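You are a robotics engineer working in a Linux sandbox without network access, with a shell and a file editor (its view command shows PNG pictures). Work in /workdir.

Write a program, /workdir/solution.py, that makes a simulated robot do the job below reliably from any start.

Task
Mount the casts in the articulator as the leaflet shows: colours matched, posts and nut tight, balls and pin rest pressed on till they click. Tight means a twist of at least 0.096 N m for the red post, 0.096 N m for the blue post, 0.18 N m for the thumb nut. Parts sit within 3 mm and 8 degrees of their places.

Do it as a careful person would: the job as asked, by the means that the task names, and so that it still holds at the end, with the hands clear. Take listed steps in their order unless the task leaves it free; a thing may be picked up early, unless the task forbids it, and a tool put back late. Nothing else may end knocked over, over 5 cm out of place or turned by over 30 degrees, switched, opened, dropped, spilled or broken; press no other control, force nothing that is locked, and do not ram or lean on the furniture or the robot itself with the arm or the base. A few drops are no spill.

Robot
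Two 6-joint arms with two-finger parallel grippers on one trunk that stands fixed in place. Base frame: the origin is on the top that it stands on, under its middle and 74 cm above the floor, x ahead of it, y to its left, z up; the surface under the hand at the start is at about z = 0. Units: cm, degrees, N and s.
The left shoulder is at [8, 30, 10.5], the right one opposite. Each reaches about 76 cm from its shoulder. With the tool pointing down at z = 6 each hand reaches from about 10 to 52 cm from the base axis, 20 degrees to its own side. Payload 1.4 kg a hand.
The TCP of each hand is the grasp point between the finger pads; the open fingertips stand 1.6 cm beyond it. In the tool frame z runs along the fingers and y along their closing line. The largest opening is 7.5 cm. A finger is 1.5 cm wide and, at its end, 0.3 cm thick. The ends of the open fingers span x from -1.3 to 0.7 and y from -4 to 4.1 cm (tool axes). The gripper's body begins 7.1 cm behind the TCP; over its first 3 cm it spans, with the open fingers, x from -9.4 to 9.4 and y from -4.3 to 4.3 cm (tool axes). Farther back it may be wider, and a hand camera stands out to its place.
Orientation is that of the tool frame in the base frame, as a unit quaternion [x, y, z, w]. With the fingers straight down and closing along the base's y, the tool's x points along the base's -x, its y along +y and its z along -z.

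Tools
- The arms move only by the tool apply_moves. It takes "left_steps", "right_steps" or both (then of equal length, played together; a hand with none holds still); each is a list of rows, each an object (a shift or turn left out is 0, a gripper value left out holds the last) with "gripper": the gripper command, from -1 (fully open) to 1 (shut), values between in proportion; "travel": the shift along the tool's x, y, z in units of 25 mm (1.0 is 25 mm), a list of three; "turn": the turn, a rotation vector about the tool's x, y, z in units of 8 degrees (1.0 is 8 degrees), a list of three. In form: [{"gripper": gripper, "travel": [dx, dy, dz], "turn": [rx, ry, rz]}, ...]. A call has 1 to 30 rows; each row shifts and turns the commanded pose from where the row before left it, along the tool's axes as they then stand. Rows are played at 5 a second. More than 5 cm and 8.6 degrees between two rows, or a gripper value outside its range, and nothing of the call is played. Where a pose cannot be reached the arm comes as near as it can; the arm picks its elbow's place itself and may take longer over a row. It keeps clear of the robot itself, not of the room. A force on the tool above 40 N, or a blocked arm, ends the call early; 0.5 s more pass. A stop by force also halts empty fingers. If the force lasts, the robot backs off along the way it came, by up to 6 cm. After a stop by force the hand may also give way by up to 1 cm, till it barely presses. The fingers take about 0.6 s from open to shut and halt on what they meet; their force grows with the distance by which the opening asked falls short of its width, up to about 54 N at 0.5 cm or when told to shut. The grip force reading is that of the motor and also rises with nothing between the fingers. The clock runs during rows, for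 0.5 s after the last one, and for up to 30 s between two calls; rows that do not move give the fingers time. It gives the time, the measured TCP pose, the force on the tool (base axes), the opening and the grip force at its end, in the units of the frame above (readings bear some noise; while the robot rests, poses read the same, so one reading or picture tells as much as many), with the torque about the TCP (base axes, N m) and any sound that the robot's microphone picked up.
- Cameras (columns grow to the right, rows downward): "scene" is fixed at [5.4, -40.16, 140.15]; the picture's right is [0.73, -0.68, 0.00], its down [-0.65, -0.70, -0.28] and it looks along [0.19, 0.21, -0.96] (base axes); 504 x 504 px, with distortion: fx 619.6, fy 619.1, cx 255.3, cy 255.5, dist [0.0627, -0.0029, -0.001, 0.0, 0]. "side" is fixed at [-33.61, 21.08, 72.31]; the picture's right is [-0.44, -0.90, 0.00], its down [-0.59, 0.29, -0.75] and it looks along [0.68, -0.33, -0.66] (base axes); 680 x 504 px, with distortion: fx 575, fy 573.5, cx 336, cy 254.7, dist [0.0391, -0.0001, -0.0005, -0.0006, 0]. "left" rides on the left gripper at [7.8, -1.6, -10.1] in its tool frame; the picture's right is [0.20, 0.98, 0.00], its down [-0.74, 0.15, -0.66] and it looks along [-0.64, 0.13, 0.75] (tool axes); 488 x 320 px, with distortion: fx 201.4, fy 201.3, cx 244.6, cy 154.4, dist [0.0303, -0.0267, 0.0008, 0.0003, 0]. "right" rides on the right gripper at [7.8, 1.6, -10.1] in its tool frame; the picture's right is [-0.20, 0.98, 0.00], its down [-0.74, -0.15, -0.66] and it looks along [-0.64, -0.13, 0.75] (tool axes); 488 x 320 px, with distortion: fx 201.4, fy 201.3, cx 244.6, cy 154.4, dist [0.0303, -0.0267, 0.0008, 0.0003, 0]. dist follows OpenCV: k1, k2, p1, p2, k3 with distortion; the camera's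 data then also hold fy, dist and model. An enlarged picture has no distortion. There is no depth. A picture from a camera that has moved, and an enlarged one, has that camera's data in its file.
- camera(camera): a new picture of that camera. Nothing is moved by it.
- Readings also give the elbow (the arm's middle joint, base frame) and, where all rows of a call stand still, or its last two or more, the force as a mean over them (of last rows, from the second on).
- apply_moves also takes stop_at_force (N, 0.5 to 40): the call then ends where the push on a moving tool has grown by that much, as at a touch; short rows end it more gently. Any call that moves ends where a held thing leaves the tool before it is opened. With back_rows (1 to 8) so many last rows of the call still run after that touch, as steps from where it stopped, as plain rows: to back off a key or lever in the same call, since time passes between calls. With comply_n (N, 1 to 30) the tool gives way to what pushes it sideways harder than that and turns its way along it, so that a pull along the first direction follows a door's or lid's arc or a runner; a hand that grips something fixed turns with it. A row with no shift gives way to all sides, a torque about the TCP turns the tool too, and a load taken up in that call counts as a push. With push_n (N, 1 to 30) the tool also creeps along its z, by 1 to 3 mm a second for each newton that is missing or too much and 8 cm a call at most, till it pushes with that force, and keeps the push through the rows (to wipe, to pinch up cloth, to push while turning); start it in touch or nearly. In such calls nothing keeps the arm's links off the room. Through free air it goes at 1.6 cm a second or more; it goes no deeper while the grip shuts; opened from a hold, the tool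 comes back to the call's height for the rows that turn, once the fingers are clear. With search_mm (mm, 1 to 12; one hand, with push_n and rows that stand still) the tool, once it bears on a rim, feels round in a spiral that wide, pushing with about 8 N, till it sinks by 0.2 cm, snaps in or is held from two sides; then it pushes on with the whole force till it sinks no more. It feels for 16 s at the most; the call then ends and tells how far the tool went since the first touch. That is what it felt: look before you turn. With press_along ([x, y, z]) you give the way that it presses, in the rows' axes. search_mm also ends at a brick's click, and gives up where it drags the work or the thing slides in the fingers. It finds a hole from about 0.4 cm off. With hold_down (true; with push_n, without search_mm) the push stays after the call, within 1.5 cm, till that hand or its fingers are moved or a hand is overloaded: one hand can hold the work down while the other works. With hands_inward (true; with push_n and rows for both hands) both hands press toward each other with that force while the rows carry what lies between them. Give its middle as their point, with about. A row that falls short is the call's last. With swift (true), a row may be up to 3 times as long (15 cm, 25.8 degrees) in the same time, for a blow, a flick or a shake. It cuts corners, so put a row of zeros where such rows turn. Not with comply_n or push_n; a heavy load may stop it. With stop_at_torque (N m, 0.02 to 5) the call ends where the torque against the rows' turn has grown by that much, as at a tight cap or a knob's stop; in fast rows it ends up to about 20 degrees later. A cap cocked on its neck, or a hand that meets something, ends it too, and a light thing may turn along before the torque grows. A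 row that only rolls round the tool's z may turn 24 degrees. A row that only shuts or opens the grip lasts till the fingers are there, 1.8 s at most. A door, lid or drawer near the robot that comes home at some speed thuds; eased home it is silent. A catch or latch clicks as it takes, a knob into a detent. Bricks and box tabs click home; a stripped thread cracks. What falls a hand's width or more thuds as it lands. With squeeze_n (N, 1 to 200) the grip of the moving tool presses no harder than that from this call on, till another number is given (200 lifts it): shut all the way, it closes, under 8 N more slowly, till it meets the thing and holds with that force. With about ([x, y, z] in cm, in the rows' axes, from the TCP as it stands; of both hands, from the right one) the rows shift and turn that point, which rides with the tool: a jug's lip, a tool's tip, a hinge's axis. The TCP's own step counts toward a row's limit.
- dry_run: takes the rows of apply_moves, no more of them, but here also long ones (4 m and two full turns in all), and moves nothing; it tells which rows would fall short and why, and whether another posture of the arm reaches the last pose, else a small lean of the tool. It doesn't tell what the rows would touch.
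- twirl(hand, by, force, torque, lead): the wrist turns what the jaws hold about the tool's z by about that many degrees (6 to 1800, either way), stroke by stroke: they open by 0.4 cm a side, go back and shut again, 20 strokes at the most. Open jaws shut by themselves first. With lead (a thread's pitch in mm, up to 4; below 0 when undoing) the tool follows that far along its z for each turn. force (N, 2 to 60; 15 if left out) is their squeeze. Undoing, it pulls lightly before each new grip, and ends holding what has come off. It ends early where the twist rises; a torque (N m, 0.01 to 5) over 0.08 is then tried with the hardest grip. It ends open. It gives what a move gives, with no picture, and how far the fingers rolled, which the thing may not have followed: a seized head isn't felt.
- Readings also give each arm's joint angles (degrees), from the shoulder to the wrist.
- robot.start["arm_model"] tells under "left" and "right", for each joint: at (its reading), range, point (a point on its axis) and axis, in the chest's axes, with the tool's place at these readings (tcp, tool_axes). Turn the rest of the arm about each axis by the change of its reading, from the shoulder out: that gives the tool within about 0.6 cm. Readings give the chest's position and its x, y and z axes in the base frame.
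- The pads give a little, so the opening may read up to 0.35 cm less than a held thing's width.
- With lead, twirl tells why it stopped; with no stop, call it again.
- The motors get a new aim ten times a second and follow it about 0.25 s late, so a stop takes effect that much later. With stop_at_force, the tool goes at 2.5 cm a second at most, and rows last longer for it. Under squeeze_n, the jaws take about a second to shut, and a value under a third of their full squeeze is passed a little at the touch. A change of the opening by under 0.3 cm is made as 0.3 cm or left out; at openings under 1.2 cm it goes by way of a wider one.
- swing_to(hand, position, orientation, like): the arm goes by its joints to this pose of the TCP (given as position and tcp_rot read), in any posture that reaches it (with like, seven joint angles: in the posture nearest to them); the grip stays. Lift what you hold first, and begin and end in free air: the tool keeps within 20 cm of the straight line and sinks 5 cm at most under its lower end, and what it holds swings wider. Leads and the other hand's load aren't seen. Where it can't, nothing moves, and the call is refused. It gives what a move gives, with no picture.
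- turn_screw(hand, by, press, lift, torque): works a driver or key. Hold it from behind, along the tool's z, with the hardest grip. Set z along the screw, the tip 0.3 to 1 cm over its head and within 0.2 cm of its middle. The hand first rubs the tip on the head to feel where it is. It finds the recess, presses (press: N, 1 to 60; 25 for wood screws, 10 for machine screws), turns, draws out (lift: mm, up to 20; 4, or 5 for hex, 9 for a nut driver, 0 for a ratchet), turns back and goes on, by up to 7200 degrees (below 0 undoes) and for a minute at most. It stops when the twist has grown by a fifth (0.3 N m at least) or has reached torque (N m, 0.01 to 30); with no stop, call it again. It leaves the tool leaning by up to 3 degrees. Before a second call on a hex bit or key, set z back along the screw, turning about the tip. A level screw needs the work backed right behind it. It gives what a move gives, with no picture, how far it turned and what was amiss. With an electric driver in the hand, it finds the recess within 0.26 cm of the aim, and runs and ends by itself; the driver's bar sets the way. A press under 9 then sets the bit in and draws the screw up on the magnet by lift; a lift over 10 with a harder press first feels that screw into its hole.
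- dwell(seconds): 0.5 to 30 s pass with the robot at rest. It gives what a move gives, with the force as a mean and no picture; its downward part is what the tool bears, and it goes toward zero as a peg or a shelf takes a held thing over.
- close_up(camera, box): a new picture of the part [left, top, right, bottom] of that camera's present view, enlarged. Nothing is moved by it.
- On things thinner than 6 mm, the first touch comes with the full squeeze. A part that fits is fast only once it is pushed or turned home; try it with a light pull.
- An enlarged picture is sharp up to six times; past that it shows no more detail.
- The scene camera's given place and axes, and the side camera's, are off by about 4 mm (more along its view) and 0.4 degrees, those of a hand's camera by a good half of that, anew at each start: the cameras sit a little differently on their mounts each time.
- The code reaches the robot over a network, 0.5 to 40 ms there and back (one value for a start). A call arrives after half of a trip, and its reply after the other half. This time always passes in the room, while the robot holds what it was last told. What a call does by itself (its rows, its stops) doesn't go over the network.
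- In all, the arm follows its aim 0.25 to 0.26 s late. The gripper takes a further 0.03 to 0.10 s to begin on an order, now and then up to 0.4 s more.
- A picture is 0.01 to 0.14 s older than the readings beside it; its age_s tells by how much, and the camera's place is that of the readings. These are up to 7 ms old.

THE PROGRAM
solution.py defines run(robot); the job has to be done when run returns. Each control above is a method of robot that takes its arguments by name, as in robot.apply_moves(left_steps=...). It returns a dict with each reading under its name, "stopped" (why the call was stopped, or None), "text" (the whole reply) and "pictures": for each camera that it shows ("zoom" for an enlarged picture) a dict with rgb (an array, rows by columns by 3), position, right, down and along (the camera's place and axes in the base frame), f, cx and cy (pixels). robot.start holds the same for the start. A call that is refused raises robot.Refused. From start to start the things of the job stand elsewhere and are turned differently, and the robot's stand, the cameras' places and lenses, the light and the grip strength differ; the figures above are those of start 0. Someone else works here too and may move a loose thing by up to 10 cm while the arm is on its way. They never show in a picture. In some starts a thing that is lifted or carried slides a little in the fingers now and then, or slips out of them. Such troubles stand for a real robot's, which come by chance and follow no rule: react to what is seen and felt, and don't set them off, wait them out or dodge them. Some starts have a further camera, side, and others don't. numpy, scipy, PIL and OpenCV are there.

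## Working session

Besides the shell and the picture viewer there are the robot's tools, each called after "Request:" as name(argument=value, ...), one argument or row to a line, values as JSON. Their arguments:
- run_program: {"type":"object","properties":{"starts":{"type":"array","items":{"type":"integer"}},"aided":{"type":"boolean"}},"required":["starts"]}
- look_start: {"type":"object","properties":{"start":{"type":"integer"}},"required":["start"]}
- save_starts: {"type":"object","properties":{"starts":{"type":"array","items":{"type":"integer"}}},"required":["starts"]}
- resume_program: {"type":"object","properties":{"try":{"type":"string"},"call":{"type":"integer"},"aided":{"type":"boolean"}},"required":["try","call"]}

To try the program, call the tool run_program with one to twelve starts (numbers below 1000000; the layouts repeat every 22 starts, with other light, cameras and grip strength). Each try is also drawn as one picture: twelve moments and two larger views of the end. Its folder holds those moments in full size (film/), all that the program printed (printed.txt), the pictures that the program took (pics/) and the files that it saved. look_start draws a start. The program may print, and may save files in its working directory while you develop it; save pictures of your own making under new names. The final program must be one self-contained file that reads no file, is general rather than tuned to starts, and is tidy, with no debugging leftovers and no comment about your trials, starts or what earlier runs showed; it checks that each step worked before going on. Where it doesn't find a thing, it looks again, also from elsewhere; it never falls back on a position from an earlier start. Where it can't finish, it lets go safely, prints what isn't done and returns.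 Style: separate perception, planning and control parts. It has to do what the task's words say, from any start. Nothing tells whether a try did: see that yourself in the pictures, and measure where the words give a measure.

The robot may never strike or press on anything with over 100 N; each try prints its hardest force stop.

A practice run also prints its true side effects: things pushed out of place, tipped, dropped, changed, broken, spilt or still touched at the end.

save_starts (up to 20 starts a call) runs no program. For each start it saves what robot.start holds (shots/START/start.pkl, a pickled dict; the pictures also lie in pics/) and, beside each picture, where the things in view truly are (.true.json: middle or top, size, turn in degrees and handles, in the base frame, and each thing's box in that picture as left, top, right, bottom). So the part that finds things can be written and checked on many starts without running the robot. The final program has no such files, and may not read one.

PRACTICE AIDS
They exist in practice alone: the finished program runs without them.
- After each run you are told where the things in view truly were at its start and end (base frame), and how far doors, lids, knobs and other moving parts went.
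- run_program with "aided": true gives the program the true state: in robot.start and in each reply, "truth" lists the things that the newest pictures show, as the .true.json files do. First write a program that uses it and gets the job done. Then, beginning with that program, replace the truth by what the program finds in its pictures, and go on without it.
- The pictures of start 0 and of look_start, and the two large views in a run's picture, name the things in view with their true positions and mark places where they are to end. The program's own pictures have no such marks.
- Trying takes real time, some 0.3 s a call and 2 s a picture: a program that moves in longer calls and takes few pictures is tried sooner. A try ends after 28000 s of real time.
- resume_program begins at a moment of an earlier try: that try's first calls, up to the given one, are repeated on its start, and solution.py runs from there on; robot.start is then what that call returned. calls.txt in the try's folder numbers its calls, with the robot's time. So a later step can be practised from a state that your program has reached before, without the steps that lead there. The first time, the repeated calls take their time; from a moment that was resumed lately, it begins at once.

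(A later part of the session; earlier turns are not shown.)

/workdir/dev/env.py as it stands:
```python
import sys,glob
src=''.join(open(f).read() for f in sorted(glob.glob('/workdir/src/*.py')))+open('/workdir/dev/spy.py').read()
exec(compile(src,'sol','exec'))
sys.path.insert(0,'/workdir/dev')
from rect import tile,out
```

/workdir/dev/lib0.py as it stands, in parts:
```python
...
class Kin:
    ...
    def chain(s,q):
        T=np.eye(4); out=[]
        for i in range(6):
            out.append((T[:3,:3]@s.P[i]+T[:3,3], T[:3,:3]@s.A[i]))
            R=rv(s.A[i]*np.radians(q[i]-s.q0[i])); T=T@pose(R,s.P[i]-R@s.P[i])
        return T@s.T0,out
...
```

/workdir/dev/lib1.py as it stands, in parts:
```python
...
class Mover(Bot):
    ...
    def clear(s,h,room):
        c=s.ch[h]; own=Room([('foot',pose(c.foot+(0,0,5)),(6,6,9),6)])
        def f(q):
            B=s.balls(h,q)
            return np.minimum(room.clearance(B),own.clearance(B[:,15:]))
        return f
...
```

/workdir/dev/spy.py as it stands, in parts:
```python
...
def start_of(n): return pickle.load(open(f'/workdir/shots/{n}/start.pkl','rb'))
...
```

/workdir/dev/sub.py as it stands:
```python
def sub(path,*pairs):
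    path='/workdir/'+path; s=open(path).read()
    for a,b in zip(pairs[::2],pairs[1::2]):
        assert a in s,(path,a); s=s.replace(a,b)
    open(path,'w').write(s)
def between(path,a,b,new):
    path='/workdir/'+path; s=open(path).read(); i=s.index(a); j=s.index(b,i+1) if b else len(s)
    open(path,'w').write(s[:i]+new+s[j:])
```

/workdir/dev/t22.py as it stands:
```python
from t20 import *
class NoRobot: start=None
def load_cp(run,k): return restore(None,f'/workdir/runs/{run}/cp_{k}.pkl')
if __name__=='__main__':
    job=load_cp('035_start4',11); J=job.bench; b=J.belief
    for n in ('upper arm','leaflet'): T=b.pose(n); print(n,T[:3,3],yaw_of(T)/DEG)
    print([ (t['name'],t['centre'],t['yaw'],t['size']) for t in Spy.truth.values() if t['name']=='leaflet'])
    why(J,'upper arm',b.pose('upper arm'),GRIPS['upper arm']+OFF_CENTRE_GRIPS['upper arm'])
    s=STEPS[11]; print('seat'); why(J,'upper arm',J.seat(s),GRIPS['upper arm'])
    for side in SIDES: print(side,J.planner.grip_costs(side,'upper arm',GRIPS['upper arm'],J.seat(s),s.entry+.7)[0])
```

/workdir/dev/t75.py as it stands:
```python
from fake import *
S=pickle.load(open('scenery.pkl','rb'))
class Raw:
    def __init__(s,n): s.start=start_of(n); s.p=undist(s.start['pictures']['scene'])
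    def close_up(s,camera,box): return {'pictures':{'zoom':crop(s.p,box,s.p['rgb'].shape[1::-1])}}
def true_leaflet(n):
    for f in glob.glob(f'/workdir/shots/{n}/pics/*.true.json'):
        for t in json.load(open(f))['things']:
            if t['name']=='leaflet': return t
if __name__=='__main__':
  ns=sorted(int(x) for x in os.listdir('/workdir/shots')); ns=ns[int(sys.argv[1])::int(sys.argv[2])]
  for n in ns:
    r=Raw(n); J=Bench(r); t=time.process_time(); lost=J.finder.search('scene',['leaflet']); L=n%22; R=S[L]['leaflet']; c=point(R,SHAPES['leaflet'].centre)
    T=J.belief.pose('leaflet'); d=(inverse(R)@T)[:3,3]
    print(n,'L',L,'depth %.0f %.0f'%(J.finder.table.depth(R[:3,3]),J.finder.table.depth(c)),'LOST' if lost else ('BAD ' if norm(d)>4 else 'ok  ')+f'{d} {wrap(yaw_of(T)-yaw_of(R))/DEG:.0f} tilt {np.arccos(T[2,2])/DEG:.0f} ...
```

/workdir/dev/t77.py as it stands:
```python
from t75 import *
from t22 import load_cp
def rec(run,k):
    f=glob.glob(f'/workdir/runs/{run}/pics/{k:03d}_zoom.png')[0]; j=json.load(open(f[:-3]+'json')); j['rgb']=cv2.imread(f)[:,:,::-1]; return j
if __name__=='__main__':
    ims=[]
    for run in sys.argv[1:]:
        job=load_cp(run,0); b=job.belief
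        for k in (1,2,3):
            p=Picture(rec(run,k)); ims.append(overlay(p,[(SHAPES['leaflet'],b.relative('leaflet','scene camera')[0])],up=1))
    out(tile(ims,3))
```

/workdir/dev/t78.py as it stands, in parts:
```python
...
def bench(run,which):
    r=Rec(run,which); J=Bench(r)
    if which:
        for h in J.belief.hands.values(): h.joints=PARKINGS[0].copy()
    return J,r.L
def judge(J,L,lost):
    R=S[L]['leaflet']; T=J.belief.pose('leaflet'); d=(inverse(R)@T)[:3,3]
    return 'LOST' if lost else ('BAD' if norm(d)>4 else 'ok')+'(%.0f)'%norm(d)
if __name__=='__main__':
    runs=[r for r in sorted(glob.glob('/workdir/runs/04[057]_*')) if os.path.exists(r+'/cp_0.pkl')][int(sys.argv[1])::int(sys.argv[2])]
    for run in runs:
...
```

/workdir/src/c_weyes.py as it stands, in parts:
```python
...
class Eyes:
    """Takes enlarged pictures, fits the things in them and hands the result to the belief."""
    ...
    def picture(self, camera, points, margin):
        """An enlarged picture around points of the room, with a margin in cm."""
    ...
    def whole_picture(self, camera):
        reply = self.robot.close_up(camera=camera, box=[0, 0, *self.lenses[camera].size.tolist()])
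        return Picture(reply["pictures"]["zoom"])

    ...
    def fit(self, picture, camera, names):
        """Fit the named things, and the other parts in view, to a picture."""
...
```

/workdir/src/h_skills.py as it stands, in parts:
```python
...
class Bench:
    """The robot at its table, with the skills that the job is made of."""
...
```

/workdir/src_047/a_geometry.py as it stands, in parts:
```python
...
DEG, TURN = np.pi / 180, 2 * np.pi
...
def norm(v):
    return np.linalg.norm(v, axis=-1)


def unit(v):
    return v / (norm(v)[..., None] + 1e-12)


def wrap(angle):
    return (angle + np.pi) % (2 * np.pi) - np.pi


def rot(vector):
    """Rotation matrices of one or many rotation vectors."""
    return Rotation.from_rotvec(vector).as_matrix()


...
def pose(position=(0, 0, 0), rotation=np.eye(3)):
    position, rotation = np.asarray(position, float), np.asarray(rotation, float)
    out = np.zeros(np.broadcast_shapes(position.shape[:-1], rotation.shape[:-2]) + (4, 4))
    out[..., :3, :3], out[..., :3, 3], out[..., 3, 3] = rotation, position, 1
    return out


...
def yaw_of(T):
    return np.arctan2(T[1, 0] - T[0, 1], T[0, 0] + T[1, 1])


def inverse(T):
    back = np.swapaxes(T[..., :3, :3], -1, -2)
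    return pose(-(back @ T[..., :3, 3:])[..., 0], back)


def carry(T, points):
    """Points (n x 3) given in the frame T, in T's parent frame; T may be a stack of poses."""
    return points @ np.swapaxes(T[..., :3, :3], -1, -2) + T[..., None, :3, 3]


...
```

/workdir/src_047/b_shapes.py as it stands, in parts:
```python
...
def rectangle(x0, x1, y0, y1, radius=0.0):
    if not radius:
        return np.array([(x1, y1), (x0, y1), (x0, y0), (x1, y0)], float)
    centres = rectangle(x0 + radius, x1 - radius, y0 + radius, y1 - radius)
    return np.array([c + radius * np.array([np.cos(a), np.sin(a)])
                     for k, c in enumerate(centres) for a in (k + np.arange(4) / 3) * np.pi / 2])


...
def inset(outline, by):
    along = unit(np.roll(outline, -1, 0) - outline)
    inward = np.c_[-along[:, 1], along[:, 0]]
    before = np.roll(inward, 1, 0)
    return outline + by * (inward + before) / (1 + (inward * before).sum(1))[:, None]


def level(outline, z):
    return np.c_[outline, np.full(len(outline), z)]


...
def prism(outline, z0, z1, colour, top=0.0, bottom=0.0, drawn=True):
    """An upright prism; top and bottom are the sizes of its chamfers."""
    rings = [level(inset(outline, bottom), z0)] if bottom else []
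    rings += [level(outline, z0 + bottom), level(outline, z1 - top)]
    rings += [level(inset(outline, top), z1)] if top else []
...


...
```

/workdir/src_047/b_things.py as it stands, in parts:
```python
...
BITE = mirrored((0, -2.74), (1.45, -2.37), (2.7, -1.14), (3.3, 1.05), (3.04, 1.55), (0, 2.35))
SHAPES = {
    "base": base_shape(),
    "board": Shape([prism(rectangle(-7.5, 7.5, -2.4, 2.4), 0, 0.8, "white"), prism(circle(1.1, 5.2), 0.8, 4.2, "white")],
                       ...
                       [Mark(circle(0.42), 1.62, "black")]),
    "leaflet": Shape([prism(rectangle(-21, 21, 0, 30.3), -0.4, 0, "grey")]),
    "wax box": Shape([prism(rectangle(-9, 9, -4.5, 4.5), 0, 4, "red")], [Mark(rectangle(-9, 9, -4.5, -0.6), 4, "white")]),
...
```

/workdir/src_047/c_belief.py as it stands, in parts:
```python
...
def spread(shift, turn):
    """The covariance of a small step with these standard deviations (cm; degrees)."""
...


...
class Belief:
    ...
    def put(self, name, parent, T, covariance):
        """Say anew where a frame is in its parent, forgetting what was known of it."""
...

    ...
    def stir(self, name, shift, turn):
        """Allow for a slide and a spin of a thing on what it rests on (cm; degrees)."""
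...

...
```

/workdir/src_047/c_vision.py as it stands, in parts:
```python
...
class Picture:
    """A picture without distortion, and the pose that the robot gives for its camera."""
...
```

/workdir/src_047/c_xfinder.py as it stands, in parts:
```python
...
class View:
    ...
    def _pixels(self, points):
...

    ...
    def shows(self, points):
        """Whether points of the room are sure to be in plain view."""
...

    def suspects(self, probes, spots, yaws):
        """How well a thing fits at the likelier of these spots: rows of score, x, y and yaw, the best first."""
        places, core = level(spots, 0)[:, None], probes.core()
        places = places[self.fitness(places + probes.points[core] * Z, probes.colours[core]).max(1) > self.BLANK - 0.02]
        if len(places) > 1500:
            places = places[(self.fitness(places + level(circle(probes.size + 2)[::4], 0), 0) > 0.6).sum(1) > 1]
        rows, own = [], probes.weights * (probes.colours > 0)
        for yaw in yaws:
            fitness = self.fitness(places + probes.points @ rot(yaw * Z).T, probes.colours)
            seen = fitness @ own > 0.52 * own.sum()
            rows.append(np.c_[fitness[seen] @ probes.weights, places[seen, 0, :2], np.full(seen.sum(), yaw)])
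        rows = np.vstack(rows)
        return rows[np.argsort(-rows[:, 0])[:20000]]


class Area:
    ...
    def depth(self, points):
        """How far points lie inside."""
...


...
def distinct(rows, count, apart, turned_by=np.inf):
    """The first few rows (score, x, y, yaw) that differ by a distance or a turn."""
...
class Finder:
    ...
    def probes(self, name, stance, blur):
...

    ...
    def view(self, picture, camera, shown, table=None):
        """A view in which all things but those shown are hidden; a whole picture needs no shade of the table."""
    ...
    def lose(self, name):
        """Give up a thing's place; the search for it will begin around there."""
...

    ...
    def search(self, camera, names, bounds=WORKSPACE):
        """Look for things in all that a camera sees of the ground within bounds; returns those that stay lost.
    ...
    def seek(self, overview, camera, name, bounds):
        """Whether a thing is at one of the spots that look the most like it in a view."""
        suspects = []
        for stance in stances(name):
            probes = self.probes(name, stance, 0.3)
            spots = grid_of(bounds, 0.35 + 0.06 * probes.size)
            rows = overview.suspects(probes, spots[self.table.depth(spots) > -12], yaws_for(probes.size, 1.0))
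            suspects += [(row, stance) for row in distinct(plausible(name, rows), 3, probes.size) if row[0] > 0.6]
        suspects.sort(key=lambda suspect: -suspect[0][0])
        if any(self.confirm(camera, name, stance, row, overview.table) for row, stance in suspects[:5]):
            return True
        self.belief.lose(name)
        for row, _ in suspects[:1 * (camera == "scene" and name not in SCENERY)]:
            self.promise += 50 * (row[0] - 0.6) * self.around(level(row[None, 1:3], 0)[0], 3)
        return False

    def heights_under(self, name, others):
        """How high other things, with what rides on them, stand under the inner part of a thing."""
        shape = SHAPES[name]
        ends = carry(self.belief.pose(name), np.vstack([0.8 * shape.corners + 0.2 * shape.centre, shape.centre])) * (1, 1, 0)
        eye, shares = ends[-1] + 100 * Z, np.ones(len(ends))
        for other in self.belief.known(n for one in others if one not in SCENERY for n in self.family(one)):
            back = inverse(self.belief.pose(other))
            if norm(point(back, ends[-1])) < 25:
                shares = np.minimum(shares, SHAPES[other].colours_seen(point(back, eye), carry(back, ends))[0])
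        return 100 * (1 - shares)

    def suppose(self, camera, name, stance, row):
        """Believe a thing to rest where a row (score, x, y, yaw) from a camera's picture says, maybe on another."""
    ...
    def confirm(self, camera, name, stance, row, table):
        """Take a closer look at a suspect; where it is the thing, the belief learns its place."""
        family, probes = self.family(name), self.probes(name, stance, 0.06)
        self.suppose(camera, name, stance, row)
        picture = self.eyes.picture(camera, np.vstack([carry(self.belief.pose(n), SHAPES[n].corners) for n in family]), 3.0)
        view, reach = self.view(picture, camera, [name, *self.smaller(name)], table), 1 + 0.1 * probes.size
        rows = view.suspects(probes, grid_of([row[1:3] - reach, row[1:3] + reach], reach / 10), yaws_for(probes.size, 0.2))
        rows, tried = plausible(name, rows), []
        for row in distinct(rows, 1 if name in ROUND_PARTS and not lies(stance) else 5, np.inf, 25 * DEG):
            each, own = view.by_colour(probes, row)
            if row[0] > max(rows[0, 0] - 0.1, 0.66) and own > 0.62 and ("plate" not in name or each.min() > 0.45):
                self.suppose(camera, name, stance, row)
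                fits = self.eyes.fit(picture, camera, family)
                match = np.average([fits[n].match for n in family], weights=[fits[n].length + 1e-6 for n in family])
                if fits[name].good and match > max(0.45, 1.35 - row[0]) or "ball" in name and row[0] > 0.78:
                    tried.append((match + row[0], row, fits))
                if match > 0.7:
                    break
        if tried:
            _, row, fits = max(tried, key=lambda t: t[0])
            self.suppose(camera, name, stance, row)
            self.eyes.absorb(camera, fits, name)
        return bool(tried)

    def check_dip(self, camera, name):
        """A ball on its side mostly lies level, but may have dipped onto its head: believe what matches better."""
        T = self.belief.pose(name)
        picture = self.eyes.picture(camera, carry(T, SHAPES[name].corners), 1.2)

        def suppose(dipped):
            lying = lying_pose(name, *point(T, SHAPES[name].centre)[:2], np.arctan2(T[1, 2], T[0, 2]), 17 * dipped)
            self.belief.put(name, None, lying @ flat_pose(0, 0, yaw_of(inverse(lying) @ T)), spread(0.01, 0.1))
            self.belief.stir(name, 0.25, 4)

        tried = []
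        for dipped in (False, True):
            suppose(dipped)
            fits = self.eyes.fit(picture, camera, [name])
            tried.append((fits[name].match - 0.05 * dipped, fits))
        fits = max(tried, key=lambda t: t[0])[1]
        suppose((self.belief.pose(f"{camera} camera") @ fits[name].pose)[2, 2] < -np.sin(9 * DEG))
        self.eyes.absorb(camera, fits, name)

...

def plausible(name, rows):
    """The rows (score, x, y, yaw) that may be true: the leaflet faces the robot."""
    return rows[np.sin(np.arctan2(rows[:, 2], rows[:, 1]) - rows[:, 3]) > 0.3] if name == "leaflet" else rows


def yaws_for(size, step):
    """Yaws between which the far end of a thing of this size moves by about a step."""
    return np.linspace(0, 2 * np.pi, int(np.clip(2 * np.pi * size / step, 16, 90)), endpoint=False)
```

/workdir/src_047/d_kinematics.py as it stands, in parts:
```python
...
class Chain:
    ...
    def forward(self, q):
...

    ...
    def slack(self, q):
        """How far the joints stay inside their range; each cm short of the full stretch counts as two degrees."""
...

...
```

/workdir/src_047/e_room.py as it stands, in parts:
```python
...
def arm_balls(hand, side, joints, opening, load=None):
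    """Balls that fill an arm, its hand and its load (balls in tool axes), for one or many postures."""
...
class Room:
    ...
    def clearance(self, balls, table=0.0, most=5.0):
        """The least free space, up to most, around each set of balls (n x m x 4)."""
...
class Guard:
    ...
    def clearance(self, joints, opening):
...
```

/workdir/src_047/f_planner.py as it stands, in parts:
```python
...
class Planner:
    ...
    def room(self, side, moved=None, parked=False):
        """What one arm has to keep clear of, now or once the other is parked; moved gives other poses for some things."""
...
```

View /workdir/pics/m1.png

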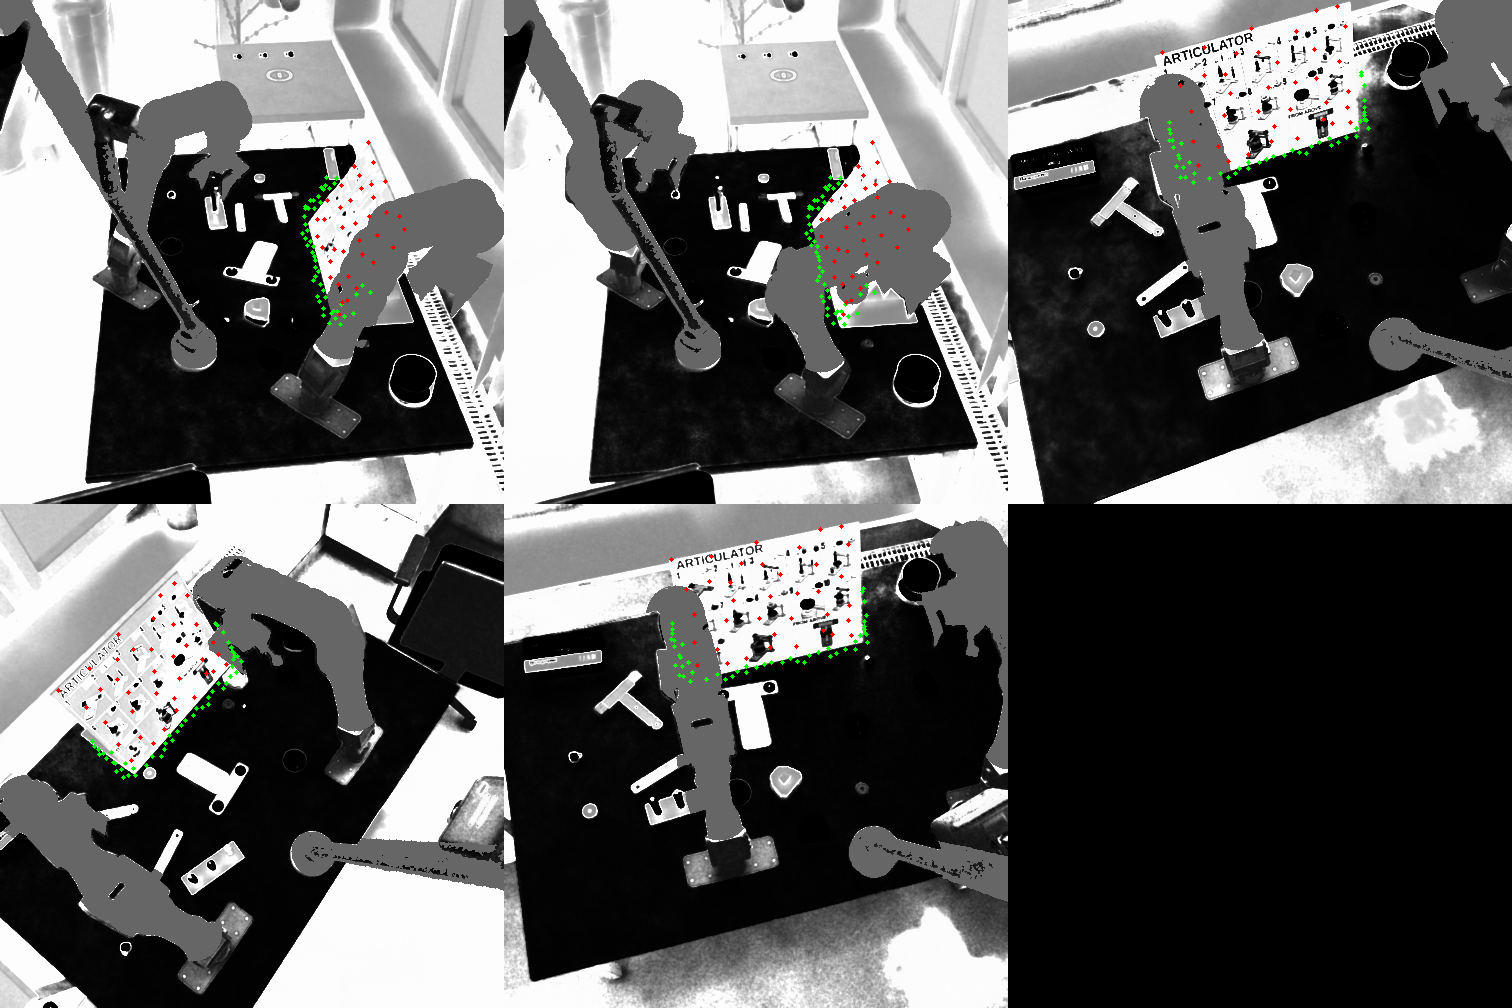

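```bash
cd /workdir/dev; cat > t80.py <<'E'
from t78 import *
from t77 import rec
runs=[r for r in sorted(glob.glob('/workdir/runs/04[057]_*')) if os.path.exists(r+'/cp_0.pkl')]
for run in runs:
    J,L=bench(run,0); R=S[L]['leaflet']; o=[]
    for p in (J.eyes.whole_picture('scene'),Picture(rec(run.split('/')[-1],2))):
      for dx in (0,-8,8,-4,4):
        J.belief.put('leaflet',None,R@pose((dx,0,0)),spread(.5,2)); J.belief.stir('leaflet',1,2)
        f=J.eyes.fit(p,'scene',['leaflet'])['leaflet']; d=(inverse(R)@J.belief.pose('scene camera')@f.pose)[0,3]
        o.append('%.2f/%3.0f@%+3.0f'%(f.match,f.length,d))
      o.append('|')
    print(run[-12:],*o,flush=True)
E
python3 t80.py
```

```text
s/040_start0 0.95/176@ -0 0.59/183@ -8 0.57/174@ +4 0.94/176@ -0 0.70/180@ +0 | 0.74/176@ -0 0.76/138@-10 0.72/131@ +9 0.91/176@ -0 0.68/178@ -0 |
/040_start11 0.92/185@ +0 0.64/178@ -7 0.65/184@ +8 0.92/184@ +0 0.72/183@ +1 | 0.90/184@ +0 0.83/133@ -8 0.80/143@ +9 0.67/182@ -0 0.75/183@ +1 |
/040_start13 0.92/157@ +1 0.62/161@ -7 0.65/205@+10 0.92/156@ +1 0.92/157@ +1 | 0.73/144@ +1 0.64/117@ -8 0.54/200@ +9 0.64/143@ +1 0.74/144@ +1 |
/040_start14 0.91/187@ -0 0.66/184@ -0 0.67/189@ +0 0.67/187@ -0 0.88/186@ +0 | 0.85/186@ +0 0.60/175@ -9 0.75/146@ +9 0.86/186@ -0 0.71/187@ +0 |
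/040_start17 0.89/159@ +1 0.66/151@ -7 0.75/176@ +2 0.61/159@ -1 0.86/159@ +1 | 0.87/160@ +1 0.77/129@ -8 0.72/173@+10 0.47/159@ -0 0.88/160@ +1 |
/040_start18 0.89/151@ +1 0.60/130@ -6 0.69/133@+10 0.63/124@ -3 0.80/156@ +1 | 0.93/160@ +1 0.74/134@ -8 0.84/121@+10 0.70/132@ -5 0.92/160@ +2 |
/040_start20 0.91/189@ +1 0.58/187@ -7 0.75/189@ +1 0.90/192@ +1 0.87/189@ +1 | 0.87/190@ +1 0.68/158@ -8 0.67/165@ +9 0.70/189@ +0 0.86/190@ +1 |
/040_start21 0.91/187@ +1 0.60/185@ -7 0.60/184@ +9 0.90/186@ +1 0.85/186@ +1 | 0.87/186@ +1 0.74/145@ -8 0.82/138@+10 0.45/185@ +0 0.83/183@ +1 |
/040_start25 0.96/187@ +0 0.57/187@ -7 0.66/181@ +7 0.96/186@ +0 0.81/186@ +0 | 0.88/185@ +0 0.68/151@ -9 0.78/142@ +9 0.84/186@ +0 0.81/187@ +0 |
/040_start27 0.80/164@ +0 0.56/164@ -7 0.79/161@ +0 0.80/165@ +0 0.80/163@ +0 | 0.89/164@ +0 0.70/142@ -7 0.65/152@ +8 0.89/165@ +0 0.69/163@ +0 |
045_start176 0.88/143@ +1 0.72/143@ -0 0.71/115@+10 0.88/144@ +1 0.64/138@ +1 | 0.79/143@ +1 0.60/144@ +0 0.65/106@ +9 0.88/144@ +1 0.59/140@ +1 |
045_start177 0.74/190@ -0 0.63/189@ -8 0.63/184@ +9 0.67/174@ -1 0.90/203@ -0 | 0.65/202@ -1 0.65/154@ -9 0.69/158@ +8 0.61/177@ -2 0.76/205@ -1 |
045_start179 0.84/190@ +1 0.69/190@ -2 0.64/190@ +5 0.84/190@ +0 0.79/189@ +1 | 0.89/189@ +1 0.79/134@ -7 0.78/160@+10 0.76/190@ -0 0.92/187@ +2 |
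045_start180 0.82/150@ +1 0.75/146@ +1 0.66/146@+10 0.75/148@ +1 0.66/157@ +1 | 0.90/152@ +1 0.85/105@ -8 0.75/149@+10 0.66/149@ +0 0.62/160@ +1 |
045_start181 0.74/167@ +1 0.51/166@ -7 0.72/161@ +1 0.75/168@ +1 0.63/167@ +1 | 0.89/167@ +1 0.71/158@ -8 0.65/155@ +8 0.90/168@ +1 0.82/166@ +1 |
045_start187 0.95/184@ +0 0.60/183@ -7 0.62/183@ +6 0.86/183@ +0 0.95/184@ +0 | 0.93/183@ +0 0.78/141@ -8 0.83/138@ +9 0.71/184@ +0 0.93/183@ +0 |
045_start190 0.86/167@ -0 0.60/147@ -8 0.67/172@ +9 0.92/165@ -0 0.86/168@ -0 | 0.85/168@ -0 0.60/145@ -8 0.71/187@ +9 0.85/167@ -0 0.62/170@ +3 |
045_start194 0.86/156@ +0 0.59/155@ -7 0.66/155@ +9 0.79/156@ -0 0.81/159@ +1 | 0.96/160@ +0 0.75/151@ -8 0.80/152@ +9 0.87/160@ -0 0.68/161@ -0 |
047_start176 0.88/143@ +1 0.72/143@ -0 0.71/115@+10 0.88/144@ +1 0.64/138@ +1 | 0.79/143@ +1 0.60/144@ +0 0.65/106@ +9 0.88/144@ +1 0.59/140@ +1 |
047_start177 0.74/190@ -0 0.63/189@ -8 0.63/184@ +9 0.67/174@ -1 0.90/203@ -0 | 0.65/203@ -1 0.65/154@ -9 0.69/158@ +8 0.61/177@ -2 0.76/205@ -1 |
047_start179 0.84/190@ +1 0.69/190@ -2 0.64/190@ +5 0.84/190@ +0 0.79/189@ +1 | 0.89/189@ +1 0.79/134@ -7 0.78/160@+10 0.76/190@ -0 0.92/187@ +2 |
047_start180 0.82/150@ +1 0.75/146@ +1 0.66/146@+10 0.75/148@ +1 0.66/157@ +1 | 0.90/152@ +1 0.85/105@ -8 0.75/149@+10 0.66/149@ +0 0.62/160@ +1 |
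047_start184 0.93/ 82@ +1 0.74/ 87@ -5 0.79/ 96@ +6 0.92/ 84@ -2 0.89/ 84@ +3 | 0.96/ 82@ +1 0.94/ 84@ -1 0.84/ 90@ +4 0.95/ 83@ -1 0.90/ 85@ +2 |
047_start185 0.91/184@ +2 0.57/184@ -6 0.71/183@ +2 0.62/184@ +2 0.92/184@ +2 | 0.86/183@ +2 0.73/138@ -7 0.61/175@ +6 0.61/174@ -1 0.86/183@ +2 |
047_start186 0.75/134@ -0 0.51/156@ -7 0.58/106@ +9 0.78/135@ -0 0.60/132@ +1 | 0.74/135@ -0 0.47/150@ -6 0.60/102@ +9 0.74/137@ -0 0.54/123@ +3 |
047_start187 0.95/184@ +0 0.60/183@ -7 0.62/183@ +6 0.86/183@ +0 0.95/184@ +0 | 0.93/183@ +0 0.78/141@ -8 0.83/138@ +9 0.71/184@ +0 0.93/183@ +0 |
047_start188 0.92/162@ +1 0.59/178@ -6 0.69/135@ +7 0.92/162@ +1 0.92/161@ +1 | 0.90/164@ +1 0.69/160@ -8 0.83/119@+10 0.60/172@ -5 0.90/163@ +1 |
047_start189 0.93/149@ -0 0.60/172@ -8 0.70/152@ +5 0.93/149@ -0 0.93/150@ -0 | 0.82/131@ -1 0.74/105@ -9 0.60/194@ +8 0.78/130@ -1 0.58/134@ +5 |
047_start196 0.92/182@ -0 0.60/178@ -8 0.63/188@ +6 0.91/181@ -0 0.92/182@ -0 | 0.74/182@ -0 0.61/141@ -9 0.70/144@ +8 0.74/182@ -0 0.74/181@ +0 |
```

```bash
cd /workdir; cat src/a_geometry.py; cat dev/sub.py
```

```text
"""Mount the casts in the dental articulator.

The file has five parts: geometry, shapes of the parts, perception, planning and control; the
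job at its end puts them together. Lengths are in cm, angles in radians unless a name says
otherwise, and a pose is a 4 x 4 matrix.
"""
import contextlib
import functools
import itertools
import re
from dataclasses import dataclass, replace

import cv2
import numpy as np
from scipy.linalg import block_diag
from scipy.spatial import ConvexHull
from scipy.spatial.transform import Rotation

# ======================================================================================
# Geometry
# ======================================================================================

DEG, TURN = np.pi / 180, 2 * np.pi
X, Y, Z = np.eye(3)


def norm(v):
    return np.linalg.norm(v, axis=-1)


def unit(v):
    return v / (norm(v)[..., None] + 1e-12)


def wrap(angle):
    return (angle + np.pi) % (2 * np.pi) - np.pi


def rot(vector):
    """Rotation matrices of one or many rotation vectors."""
    return Rotation.from_rotvec(vector).as_matrix()


def rotvec(matrix):
    return Rotation.from_matrix(matrix).as_rotvec()


def turn_onto(a, b):
    """The least rotation that takes direction a onto direction b."""
    axis = np.cross(a, b)
    return rot(unit(axis) * np.arctan2(norm(axis), a @ b))


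def pose(position=(0, 0, 0), rotation=np.eye(3)):
    position, rotation = np.asarray(position, float), np.asarray(rotation, float)
    out = np.zeros(np.broadcast_shapes(position.shape[:-1], rotation.shape[:-2]) + (4, 4))
    out[..., :3, :3], out[..., :3, 3], out[..., 3, 3] = rotation, position, 1
    return out


def flat_pose(x, y, yaw=0.0, z=0.0):
    return pose((x, y, z), rot(yaw * Z))


def yaw_of(T):
    return np.arctan2(T[1, 0] - T[0, 1], T[0, 0] + T[1, 1])


def inverse(T):
    back = np.swapaxes(T[..., :3, :3], -1, -2)
    return pose(-(back @ T[..., :3, 3:])[..., 0], back)


def carry(T, points):
    """Points (n x 3) given in the frame T, in T's parent frame; T may be a stack of poses."""
    return points @ np.swapaxes(T[..., :3, :3], -1, -2) + T[..., None, :3, 3]


def point(T, p):
    return T[..., :3, :3] @ np.asarray(p, float) + T[..., :3, 3]


def shifted(T, shift):
    """T moved by a shift given in its parent frame."""
    return pose(T[..., :3, 3] + shift, T[..., :3, :3])


def turned(T, rotation, centre):
    """T turned about a point of its parent frame."""
    return pose(centre - rotation @ centre, rotation) @ T


def nudge(step):
    """The pose of a small step: three shifts, then a rotation vector."""
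    return pose(step[..., :3], rot(step[..., 3:]))


def step_of(T):
    return np.concatenate([T[..., :3, 3], rotvec(T[..., :3, :3])], -1)


def adjoint(T):
    """The matrix that expresses a small step of the frame T in T's parent frame."""
    out = np.zeros((6, 6))
    out[:3, :3] = out[3:, 3:] = T[:3, :3]
    out[:3, 3:] = np.cross(T[:3, 3], T[:3, :3].T).T
    return out


def between(A, B, fractions):
    """Poses along the straight way from A to B."""
    f = np.asarray(fractions, float)[:, None]
    spin = rotvec(A[:3, :3].T @ B[:3, :3])
    return pose(A[:3, 3] + f * (B[:3, 3] - A[:3, 3]), A[:3, :3] @ rot(f * spin))


def gap(A, B):
    """Distance and angle between two poses."""
    return norm(A[:3, 3] - B[:3, 3]), norm(rotvec(A[:3, :3].T @ B[:3, :3]))
def sub(path,*pairs):
    path='/workdir/'+path; s=open(path).read()
    for a,b in zip(pairs[::2],pairs[1::2]):
        assert a in s,(path,a); s=s.replace(a,b)
    open(path,'w').write(s)
def between(path,a,b,new):
    path='/workdir/'+path; s=open(path).read(); i=s.index(a); j=s.index(b,i+1) if b else len(s)
    open(path,'w').write(s[:i]+new+s[j:])
```

```bash
cd /workdir; grep -n "def level\|def inset\|def rectangle\|def circle" -A8 src/b_shapes.py | head -60; python3 - <<'E'
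import sys; sys.path.insert(0,'dev')
from sub import *
sub('src/c_xfinder.py',
'''    def suspects(self, probes, spots, yaws):''',
'''    def contrast(self, inner, outer):
        """How much the colours differ, on the whole, between the points of each pair of sets in the room."""
        logs = np.log(cv2.GaussianBlur(self.picture.rgb, (0, 0), 1.5) + 6)
        change = norm(logs[self._pixels(inner)[:2]] - logs[self._pixels(outer)[:2]])
        return np.where(self.shows(inner) & self.shows(outer), (change / 0.4).clip(0, 1), self.BLANK).mean(-1)

    def suspects(self, probes, spots, yaws):''',
'''            suspects += [(row, stance) for row in distinct(plausible(name, rows), 3, probes.size) if row[0] > 0.6]
''','''            if name == "leaflet":
                return self.seek_leaflet(overview, camera, stance, rows[rows[:, 0] > 0.55])
            suspects += [(row, stance) for row in distinct(rows, 3, probes.size) if row[0] > 0.6]
''',
'''    def heights_under(self''',
'''    def seek_leaflet(self, view, camera, stance, rows):
        """The leaflet stands on the table and faces the robot. Its print can pass for its edges, so all its rim counts."""
        places = pose(level(rows[:, 1:3], 0), rot(rows[:, 3:] * Z)) @ stance
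        feet = places[:, :3, 3]
        fine = (self.table.depth(feet) > 5) & ((unit(feet) * places[:, :3, 2]).sum(1) < -0.25)
        rims = [np.linspace(corners, np.roll(corners, 1, 0), 13)[1:-1].reshape(-1, 3)
                for corners in (level(rectangle(-21 - out, 21 + out, -out, 30.3 + out), 0) for out in (-1.1, 1.1))]
        rows, fits = rows[fine], []
        rows[:, 0] += view.contrast(*(carry(places[fine], rim) for rim in rims))
        for row in distinct(rows[np.argsort(-rows[:, 0])], 5, 3, 6 * DEG):
            self.suppose(camera, "leaflet", stance, row)
            fits.append(self.eyes.fit(view.picture, camera, ["leaflet"])["leaflet"])
        self.belief.lose("leaflet")
        best = max((fit for fit in fits if fit.length > 60 and fit.match > 0.7), key=lambda fit: fit.match, default=None)
        if best:
            self.belief.put("leaflet", None, self.belief.pose(f"{camera} camera") @ best.pose, spread(0.5, 1))
        return bool(best)

    def heights_under(self''',
'''        rows, tried = plausible(name, rows), []
''','''        tried = []
''')
between('src/c_xfinder.py','def plausible(name','def yaws_for','')
E
cd dev; (python3 t78.py 0 2 > /tmp/a.txt 2>&1 &  python3 t78.py 1 2 > /tmp/b.txt 2>&1; wait); sort /tmp/a.txt /tmp/b.txt
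```

```text
9:def circle(radius, x=0.0, y=0.0):
10-    a = np.arange(ROUND) * 2 * np.pi / ROUND
11-    return np.c_[x + radius * np.cos(a), y + radius * np.sin(a)]
12-
13-
14:def rectangle(x0, x1, y0, y1, radius=0.0):
15-    if not radius:
16-        return np.array([(x1, y1), (x0, y1), (x0, y0), (x1, y0)], float)
17-    centres = rectangle(x0 + radius, x1 - radius, y0 + radius, y1 - radius)
18-    return np.array([c + radius * np.array([np.cos(a), np.sin(a)])
19-                     for k, c in enumerate(centres) for a in (k + np.arange(4) / 3) * np.pi / 2])
20-
21-
22-def mirrored(*right_half):
--
27:def inset(outline, by):
28-    along = unit(np.roll(outline, -1, 0) - outline)
29-    inward = np.c_[-along[:, 1], along[:, 0]]
30-    before = np.roll(inward, 1, 0)
31-    return outline + by * (inward + before) / (1 + (inward * before).sum(1))[:, None]
32-
33-
34:def level(outline, z):
35-    return np.c_[outline, np.full(len(outline), z)]
36-
37-
38-@dataclass
39-class Solid:
40-    """A convex solid through rings of points; one that isn't drawn only hides what is behind it."""
41-    rings: np.ndarray
42-    colour: str
/040_start11 11 ok(1) LOST 8.6s
/040_start13 13 ok(1) ok(1) 8.3s
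/040_start14 14 ok(1) ok(1) 7.2s
/040_start17 17 ok(2) ok(1) 6.0s
/040_start18 18 ok(2) ok(1) 7.4s
/040_start20 20 ok(1) ok(1) 5.3s
/040_start21 21 ok(1) ok(1) 8.4s
/040_start25 3 ok(1) ok(1) 8.4s
/040_start27 5 ok(0) ok(0) 7.6s
045_start176 0 ok(1) ok(1) 6.9s
045_start177 1 ok(1) ok(1) 7.5s
045_start179 3 ok(1) ok(1) 10.2s
045_start180 4 ok(1) ok(1) 10.3s
045_start181 5 ok(1) ok(1) 9.8s
045_start187 11 ok(1) ok(1) 8.1s
045_start190 14 ok(1) ok(1) 5.3s
045_start194 18 ok(1) ok(1) 8.0s
047_start176 0 ok(1) ok(1) 6.9s
047_start177 1 ok(1) ok(1) 7.5s
047_start179 3 ok(1) ok(1) 10.4s
047_start180 4 ok(1) ok(1) 10.3s
047_start184 8 ok(2) LOST 10.0s
047_start185 9 ok(2) ok(2) 9.8s
047_start186 10 ok(1) ok(1) 10.9s
047_start187 11 ok(1) ok(1) 7.9s
047_start188 12 ok(2) ok(2) 7.0s
047_start189 13 ok(1) ok(1) 5.0s
047_start196 20 ok(1) ok(1) 7.2s
s/040_start0 0 ok(1) ok(1) 7.2s
```

```bash
cd /workdir/dev; (python3 t75.py 0 2 > /tmp/a.txt 2>&1 &  python3 t75.py 1 2 > /tmp/b.txt 2>&1; wait); cat /tmp/a.txt /tmp/b.txt | grep -c " ok "; grep -hv " ok " /tmp/a.txt /tmp/b.txt; cat > t81.py <<'E'
from t78 import *
_f=Eyes.fit
def f(s,p,c,n):
    T0=s.belief.pose('leaflet'); r=_f(s,p,c,n); x=r['leaflet']; T=s.belief.pose('scene camera')@x.pose
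    print('  from',(inverse(R)@T0)[:3,3].round(1),round(wrap(yaw_of(T0)-yaw_of(R))/DEG),'to',(inverse(R)@T)[:3,3].round(1),round(wrap(yaw_of(T)-yaw_of(R))/DEG),'m %.2f l %.0f'%(x.match,x.length)); return r
Eyes.fit=f
for a in sys.argv[1:]:
    if '_' in a: J,L=bench('/workdir/runs/'+a,1)
    else: J,L=Bench(Raw(int(a))),int(a)%22
    R=S[L]['leaflet']; print(a); J.finder.search('scene',['leaflet'])
E
python3 t81.py 040_start11 047_start184
```

```text
81
123 L 13 depth 20 13 BAD [-4.89  0.46 -0.48] -0 tilt 62 2.5s
11 L 11 depth 21 13 LOST 5.1s
145 L 13 depth 21 13 BAD [-5.75  0.9   0.33] 0 tilt 57 3.7s
040_start11
  from [ 1.4  0.1 -0. ] 3 to [1.  1.  0.5] 4 m 0.64 l 185
  from [-0.9  0.6 -1.1] -5 to [-0.3  1.2 -0.3] -4 m 0.59 l 184
  from [-2.4 -0.4  0.7] -17 to [-1.5 -0.6  0.3] -12 m 0.34 l 180
  from [ 2.5 -1.   2. ] 11 to [ 0.9  0.  -0.4] 5 m 0.58 l 183
  from [-6.8  0.  -0. ] -5 to [-5.6 -0.1 -0.3] 0 m 0.63 l 183
047_start184
  from [-22.4   2.2  -3.3] -1 to [-23.2   2.2  -3.3] 1 m 0.46 l 103
  from [ 8.6 -0.6  1.7] 7 to [ 6.2 -0.1  1.3] 2 m 0.58 l 101
  from [-26.    2.8  -4.3] -1 to [-25.7   2.   -3.8] 1 m 0.45 l 108
  from [-26.4   1.1  -1.4] -13 to [-24.5   2.3  -2.8] 1 m 0.43 l 107
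  from [ 4.5 -0.1  0.7] 3 to [ 4.  -0.6  0.6] 1 m 0.59 l 95
```

```bash
cd /workdir; python3 - <<'E'
import sys; sys.path.insert(0,'dev')
from sub import *
between('src/c_xfinder.py','    def seek_leaflet','        self.belief.lose("leaflet")','''    def seek_leaflet(self, view, camera, stance, rows):
        """The leaflet stands on the table and faces the robot. Its print can pass for its edges, so all its rim counts."""
        def places(rows):
            return pose(level(rows[:, 1:3], 0), rot(rows[:, 3:] * Z)) @ stance

        def ranked(rows, width):
            outlines = (level(inset(SHEET, by), 0) for by in (width, -width))
            rims = (np.linspace(corners, np.roll(corners, 1, 0), 13)[1:-1].reshape(-1, 3) for corners in outlines)
            return rows[np.argsort(-rows[:, 0] - view.contrast(*(carry(places(rows), rim) for rim in rims)))]

        feet, fronts, fits = places(rows)[:, :3, 3], places(rows)[:, :3, 2], []
        rows = rows[(self.table.depth(feet) > 5) & ((unit(feet) * fronts).sum(1) < -0.25)]
        for row in distinct(ranked(rows, 1.1), 6, 3, 6 * DEG):
            near = row + self.eyes.random.normal(0, (0, 1.2, 1.2, 3 * DEG), (2000, 4))
            self.suppose(camera, "leaflet", stance, ranked(near, 0.6)[0])
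            fits.append(self.eyes.fit(view.picture, camera, ["leaflet"])["leaflet"])
''')
sub('src/b_things.py','prism(rectangle(-21, 21, 0, 30.3), -0.4','prism(SHEET, -0.4','SHAPES = {\n','SHEET = rectangle(-21, 21, 0, 30.3)\nSHAPES = {\n')
E
cd dev; python3 t81.py 040_start11 047_start184 123 145 11
```

```text
040_start11
  from [ 0.2  0.2 -0.4] 0 to [0.5 0.7 0.7] 0 m 0.92 l 185
  from [ 0.7 -0.1  0.2] 1 to [0.5 0.7 0.7] 0 m 0.92 l 185
  from [-1.6 -0.6  1.1] -13 to [0.5 0.7 0.7] 0 m 0.92 l 184
  from [ 1.5  0.1 -0.1] 7 to [1.1 1.1 0.7] 5 m 0.65 l 185
  from [-6.3  0.2 -0.4] 0 to [-7.   0.2  0.1] 0 m 0.61 l 184
  from [ 0.5  0.2 -0.2] -2 to [ 0.6  1.1 -0.1] 1 m 0.77 l 184
047_start184
  from [-22.2   2.4  -3.6] 1 to [-23.    2.2  -3.3] 1 m 0.46 l 103
  from [ 6.7 -0.1  0.7] 7 to [ 6.1 -0.1  1.2] 2 m 0.59 l 101
  from [-25.2   2.4  -3.7] 1 to [-25.5   2.1  -3.7] 1 m 0.45 l 108
  from [-25.7   2.2  -3.4] -5 to [-25.5   2.   -3.6] 1 m 0.45 l 108
  from [ 6.3 -0.   0.6] 6 to [ 4.9 -0.4  0.9] 2 m 0.59 l 95
  from [ 6.7  2.  -3. ] 19 to [ 8.5  0.3 -0.5] 12 m 0.34 l 115
123
  from [ 1.3  0.6 -0.1] 1 to [1.  1.5 1. ] 0 m 0.90 l 161
  from [ 1.7  0.9 -0.6] 1 to [1.  1.5 1. ] 0 m 0.90 l 161
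  from [ 8.9  0.8 -0.3] -5 to [6.9 0.9 0.2] 0 m 0.64 l 186
  from [-5.5  0.7 -0.4] -1 to [-6.3  0.9 -0. ] 0 m 0.68 l 164
  from [ 1.4  0.6 -0.1] 0 to [1.  1.5 1. ] 0 m 0.90 l 161
  from [9.7 0.4 0.3] 1 to [10.3  1.   0.4] 0 m 0.69 l 192
145
  from [1.4 0.5 0.1] -1 to [1.7 0.9 0.4] 0 m 0.89 l 168
  from [1.8 0.4 0.2] 0 to [ 2.1  0.4 -0.2] 0 m 0.87 l 167
  from [ 8.6  0.7 -0.2] 0 to [10.6  0.4 -0.2] 0 m 0.67 l 186
  from [-4.6  0.8 -0.5] 0 to [-5.5  0.4 -0.2] 1 m 0.69 l 161
  from [12.8  0.6 -0. ] 1 to [11.   0.6 -0.2] 1 m 0.59 l 198
  from [1.5 0.3 0.4] 0 to [1.7 0.9 0.5] 0 m 0.89 l 168
11
  from [ 0.8  0.2 -0.2] -1 to [0.5 0.7 0.8] 0 m 0.89 l 185
  from [ 0.5  0.2 -0.2] -2 to [0.5 0.7 0.8] 0 m 0.89 l 185
  from [-1.6 -0.6  1.1] -13 to [ 0.6 -0.4 -0.1] -2 m 0.64 l 182
  from [-6.1  0.3 -0.5] 0 to [-7.   0.1  0. ] 0 m 0.64 l 178
  from [-7.3  0.6 -1.1] -8 to [-8.5  0.3 -0.6] -4 m 0.41 l 183
  from [ 1.3  0.3 -0.5] 5 to [1.1 1.4 0.5] 5 m 0.58 l 183
```

```bash
cd /workdir; sed -i 's/fit.length > 60 and fit.match > 0.7)/fit.length > 60 and fit.match > 0.73)/' src/c_xfinder.py; cd dev; cat >> t78.py <<'E'
E
cat > t82.py <<'E'
from t78 import *
M=[]; _f=Eyes.fit
def f(s,p,c,n):
    r=_f(s,p,c,n); M.append(r['leaflet'].match); return r
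Eyes.fit=f
jobs=[(r,w) for r in sorted(glob.glob('/workdir/runs/04[057]_*')) if os.path.exists(r+'/cp_0.pkl') for w in (0,1)]+sorted(map(int,os.listdir('/workdir/shots')))
for j in jobs[int(sys.argv[1])::2]:
    M.clear(); J,L=bench(*j) if isinstance(j,tuple) else (Bench(Raw(j)),j%22)
    r=judge(J,L,J.finder.search('scene',['leaflet'])); print('%.2f'%max(M,default=0),r,L,j,flush=True)
E
(python3 t82.py 0 > /tmp/a.txt 2>&1 &  python3 t82.py 1 > /tmp/b.txt 2>&1; wait); cat /tmp/a.txt /tmp/b.txt | wc -l; sort /tmp/a.txt /tmp/b.txt | head -8; grep -hv " ok" /tmp/a.txt /tmp/b.txt; python3 - <<'E'
from env import *
J=Bench(type('R',(),{'start':start_of(0)})); h=J.belief.hands['left']
for q in ([-15,-22,106,75,90,0],[-15,-22,90,75,90,0],[-15,-22,80,75,90,0],[-15,-30,85,80,90,0],[-15,-22,106,40,90,0],[-15,-35,90,85,90,0],[-15,-40,100,70,90,0]):
    q=np.array(q)*DEG; b=arm_balls(h,'left',q,7.5); far=norm(b[:,:2]-h.chain.foot[:2]); low=(b[:,2]-b[:,3])[far>14].min()
    print(q/DEG,'tcp',h.chain.forward(q)[:3,3],'low %.1f far %.1f'%(low,(far+b[:,3]).max()),'slack %.0f'%(h.chain.slack(q)/DEG),'guard %.1f'%J.planner.guards['left'].clearance(q[None],7.5)[0])
E
```

```text
142
0.59 LOST 8 ('/workdir/runs/047_start184', 1)
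0.67 LOST 14 14
0.71 LOST 19 129
0.73 ok(0) 14 ('/workdir/runs/040_start14', 1)
0.73 ok(1) 10 ('/workdir/runs/047_start186', 1)
0.73 ok(1) 2 156
0.74 ok(1) 5 ('/workdir/runs/045_start181', 0)
0.75 ok(0) 10 10
0.67 LOST 14 14
0.71 LOST 19 129
0.59 LOST 8 ('/workdir/runs/047_start184', 1)
[-15. -22. 106.  75.  90.   0.] tcp [25.65 35.27 19.48] low 17.6 far 28.0 slack 13 guard 5.5
[-15. -22.  90.  75.  90.   0.] tcp [28.71 36.09 27.87] low 26.1 far 29.1 slack 13 guard 5.5
[-15. -22.  80.  75.  90.   0.] tcp [29.44 36.28 33.43] low 31.7 far 28.3 slack 13 guard 5.5
[-15. -30.  85.  80.  90.   0.] tcp [24.64 35.   32.22] low 30.5 far 23.8 slack 8 guard 5.5
[-15. -22. 106.  40.  90.   0.] tcp [38.16 38.62 26.41] low 22.8 far 35.7 slack 32 guard 5.5
[-15. -35.  90.  85.  90.   0.] tcp [21.02 34.03 29.85] low 28.1 far 20.9 slack 3 guard 5.5
[-15. -40. 100.  70.  90.   0.] tcp [24.17 34.87 29.34] low 26.2 far 22.5 slack 18 guard 5.5
```

```bash
cd /workdir; python3 - <<'E'
import sys; sys.path.insert(0,'dev')
from sub import *
sub('src/c_xfinder.py','fit.match > 0.73)','fit.match > 0.66)')
E
cat dev/sm.sh dev/lg.sh; grep -n "TROUBLE" runs/047_start185/log.txt | cut -c1-220
```

```text
#!/bin/bash
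# sm.sh RUN : troubles, pecks and time per start
for d in /workdir/runs/$1_start*; do echo "== $(basename $d) $(grep DONE $d/log.txt | tail -1 | cut -c1-60)"; awk '/\|lower /{n=0} /sank to/{n++} /DONE/{if(n>2) printf "   pecks %s %s: %d\n",$4,$5,n; n=0}' $d/log.txt; grep -E "TROUBLE|CRASH|gone|heard.*(thud|crack)" $d/log.txt | cut -c1-${W:-170} | head -${N:-8}; done
#!/bin/bash
# lg.sh run [from pattern] [to pattern]: short log ; V=1 for glides, V=2 also looks
f=$(ls -d /workdir/runs/$1*|head -1)/log.txt
case ${V:-0} in 0) x="     look \|CHECKP\|glide:\|bear \|fingers \||take\||lower\|surprise\|trace";; 1) x="     look \|CHECKP";; *) x=CHECKP;; esac
sed -n "/${2:-.}/,/${3:-NOTHING}/p" $f | grep -v "$x" | cut -c1-${W:-150}
235:[305 479s] |||||TROUBLE in glide : the right arm was stopped in row 2 (right hand): the force on the tool passed its limit at 40 N (the readings are from after the stop); the commanded pose is now the measured one @ 
777:[665 874s] ||||TROUBLE in set_down : a part slipped out of the left hand @ ['set_down', 'go_over', 'go', 'travel', 'command', 'call']
```

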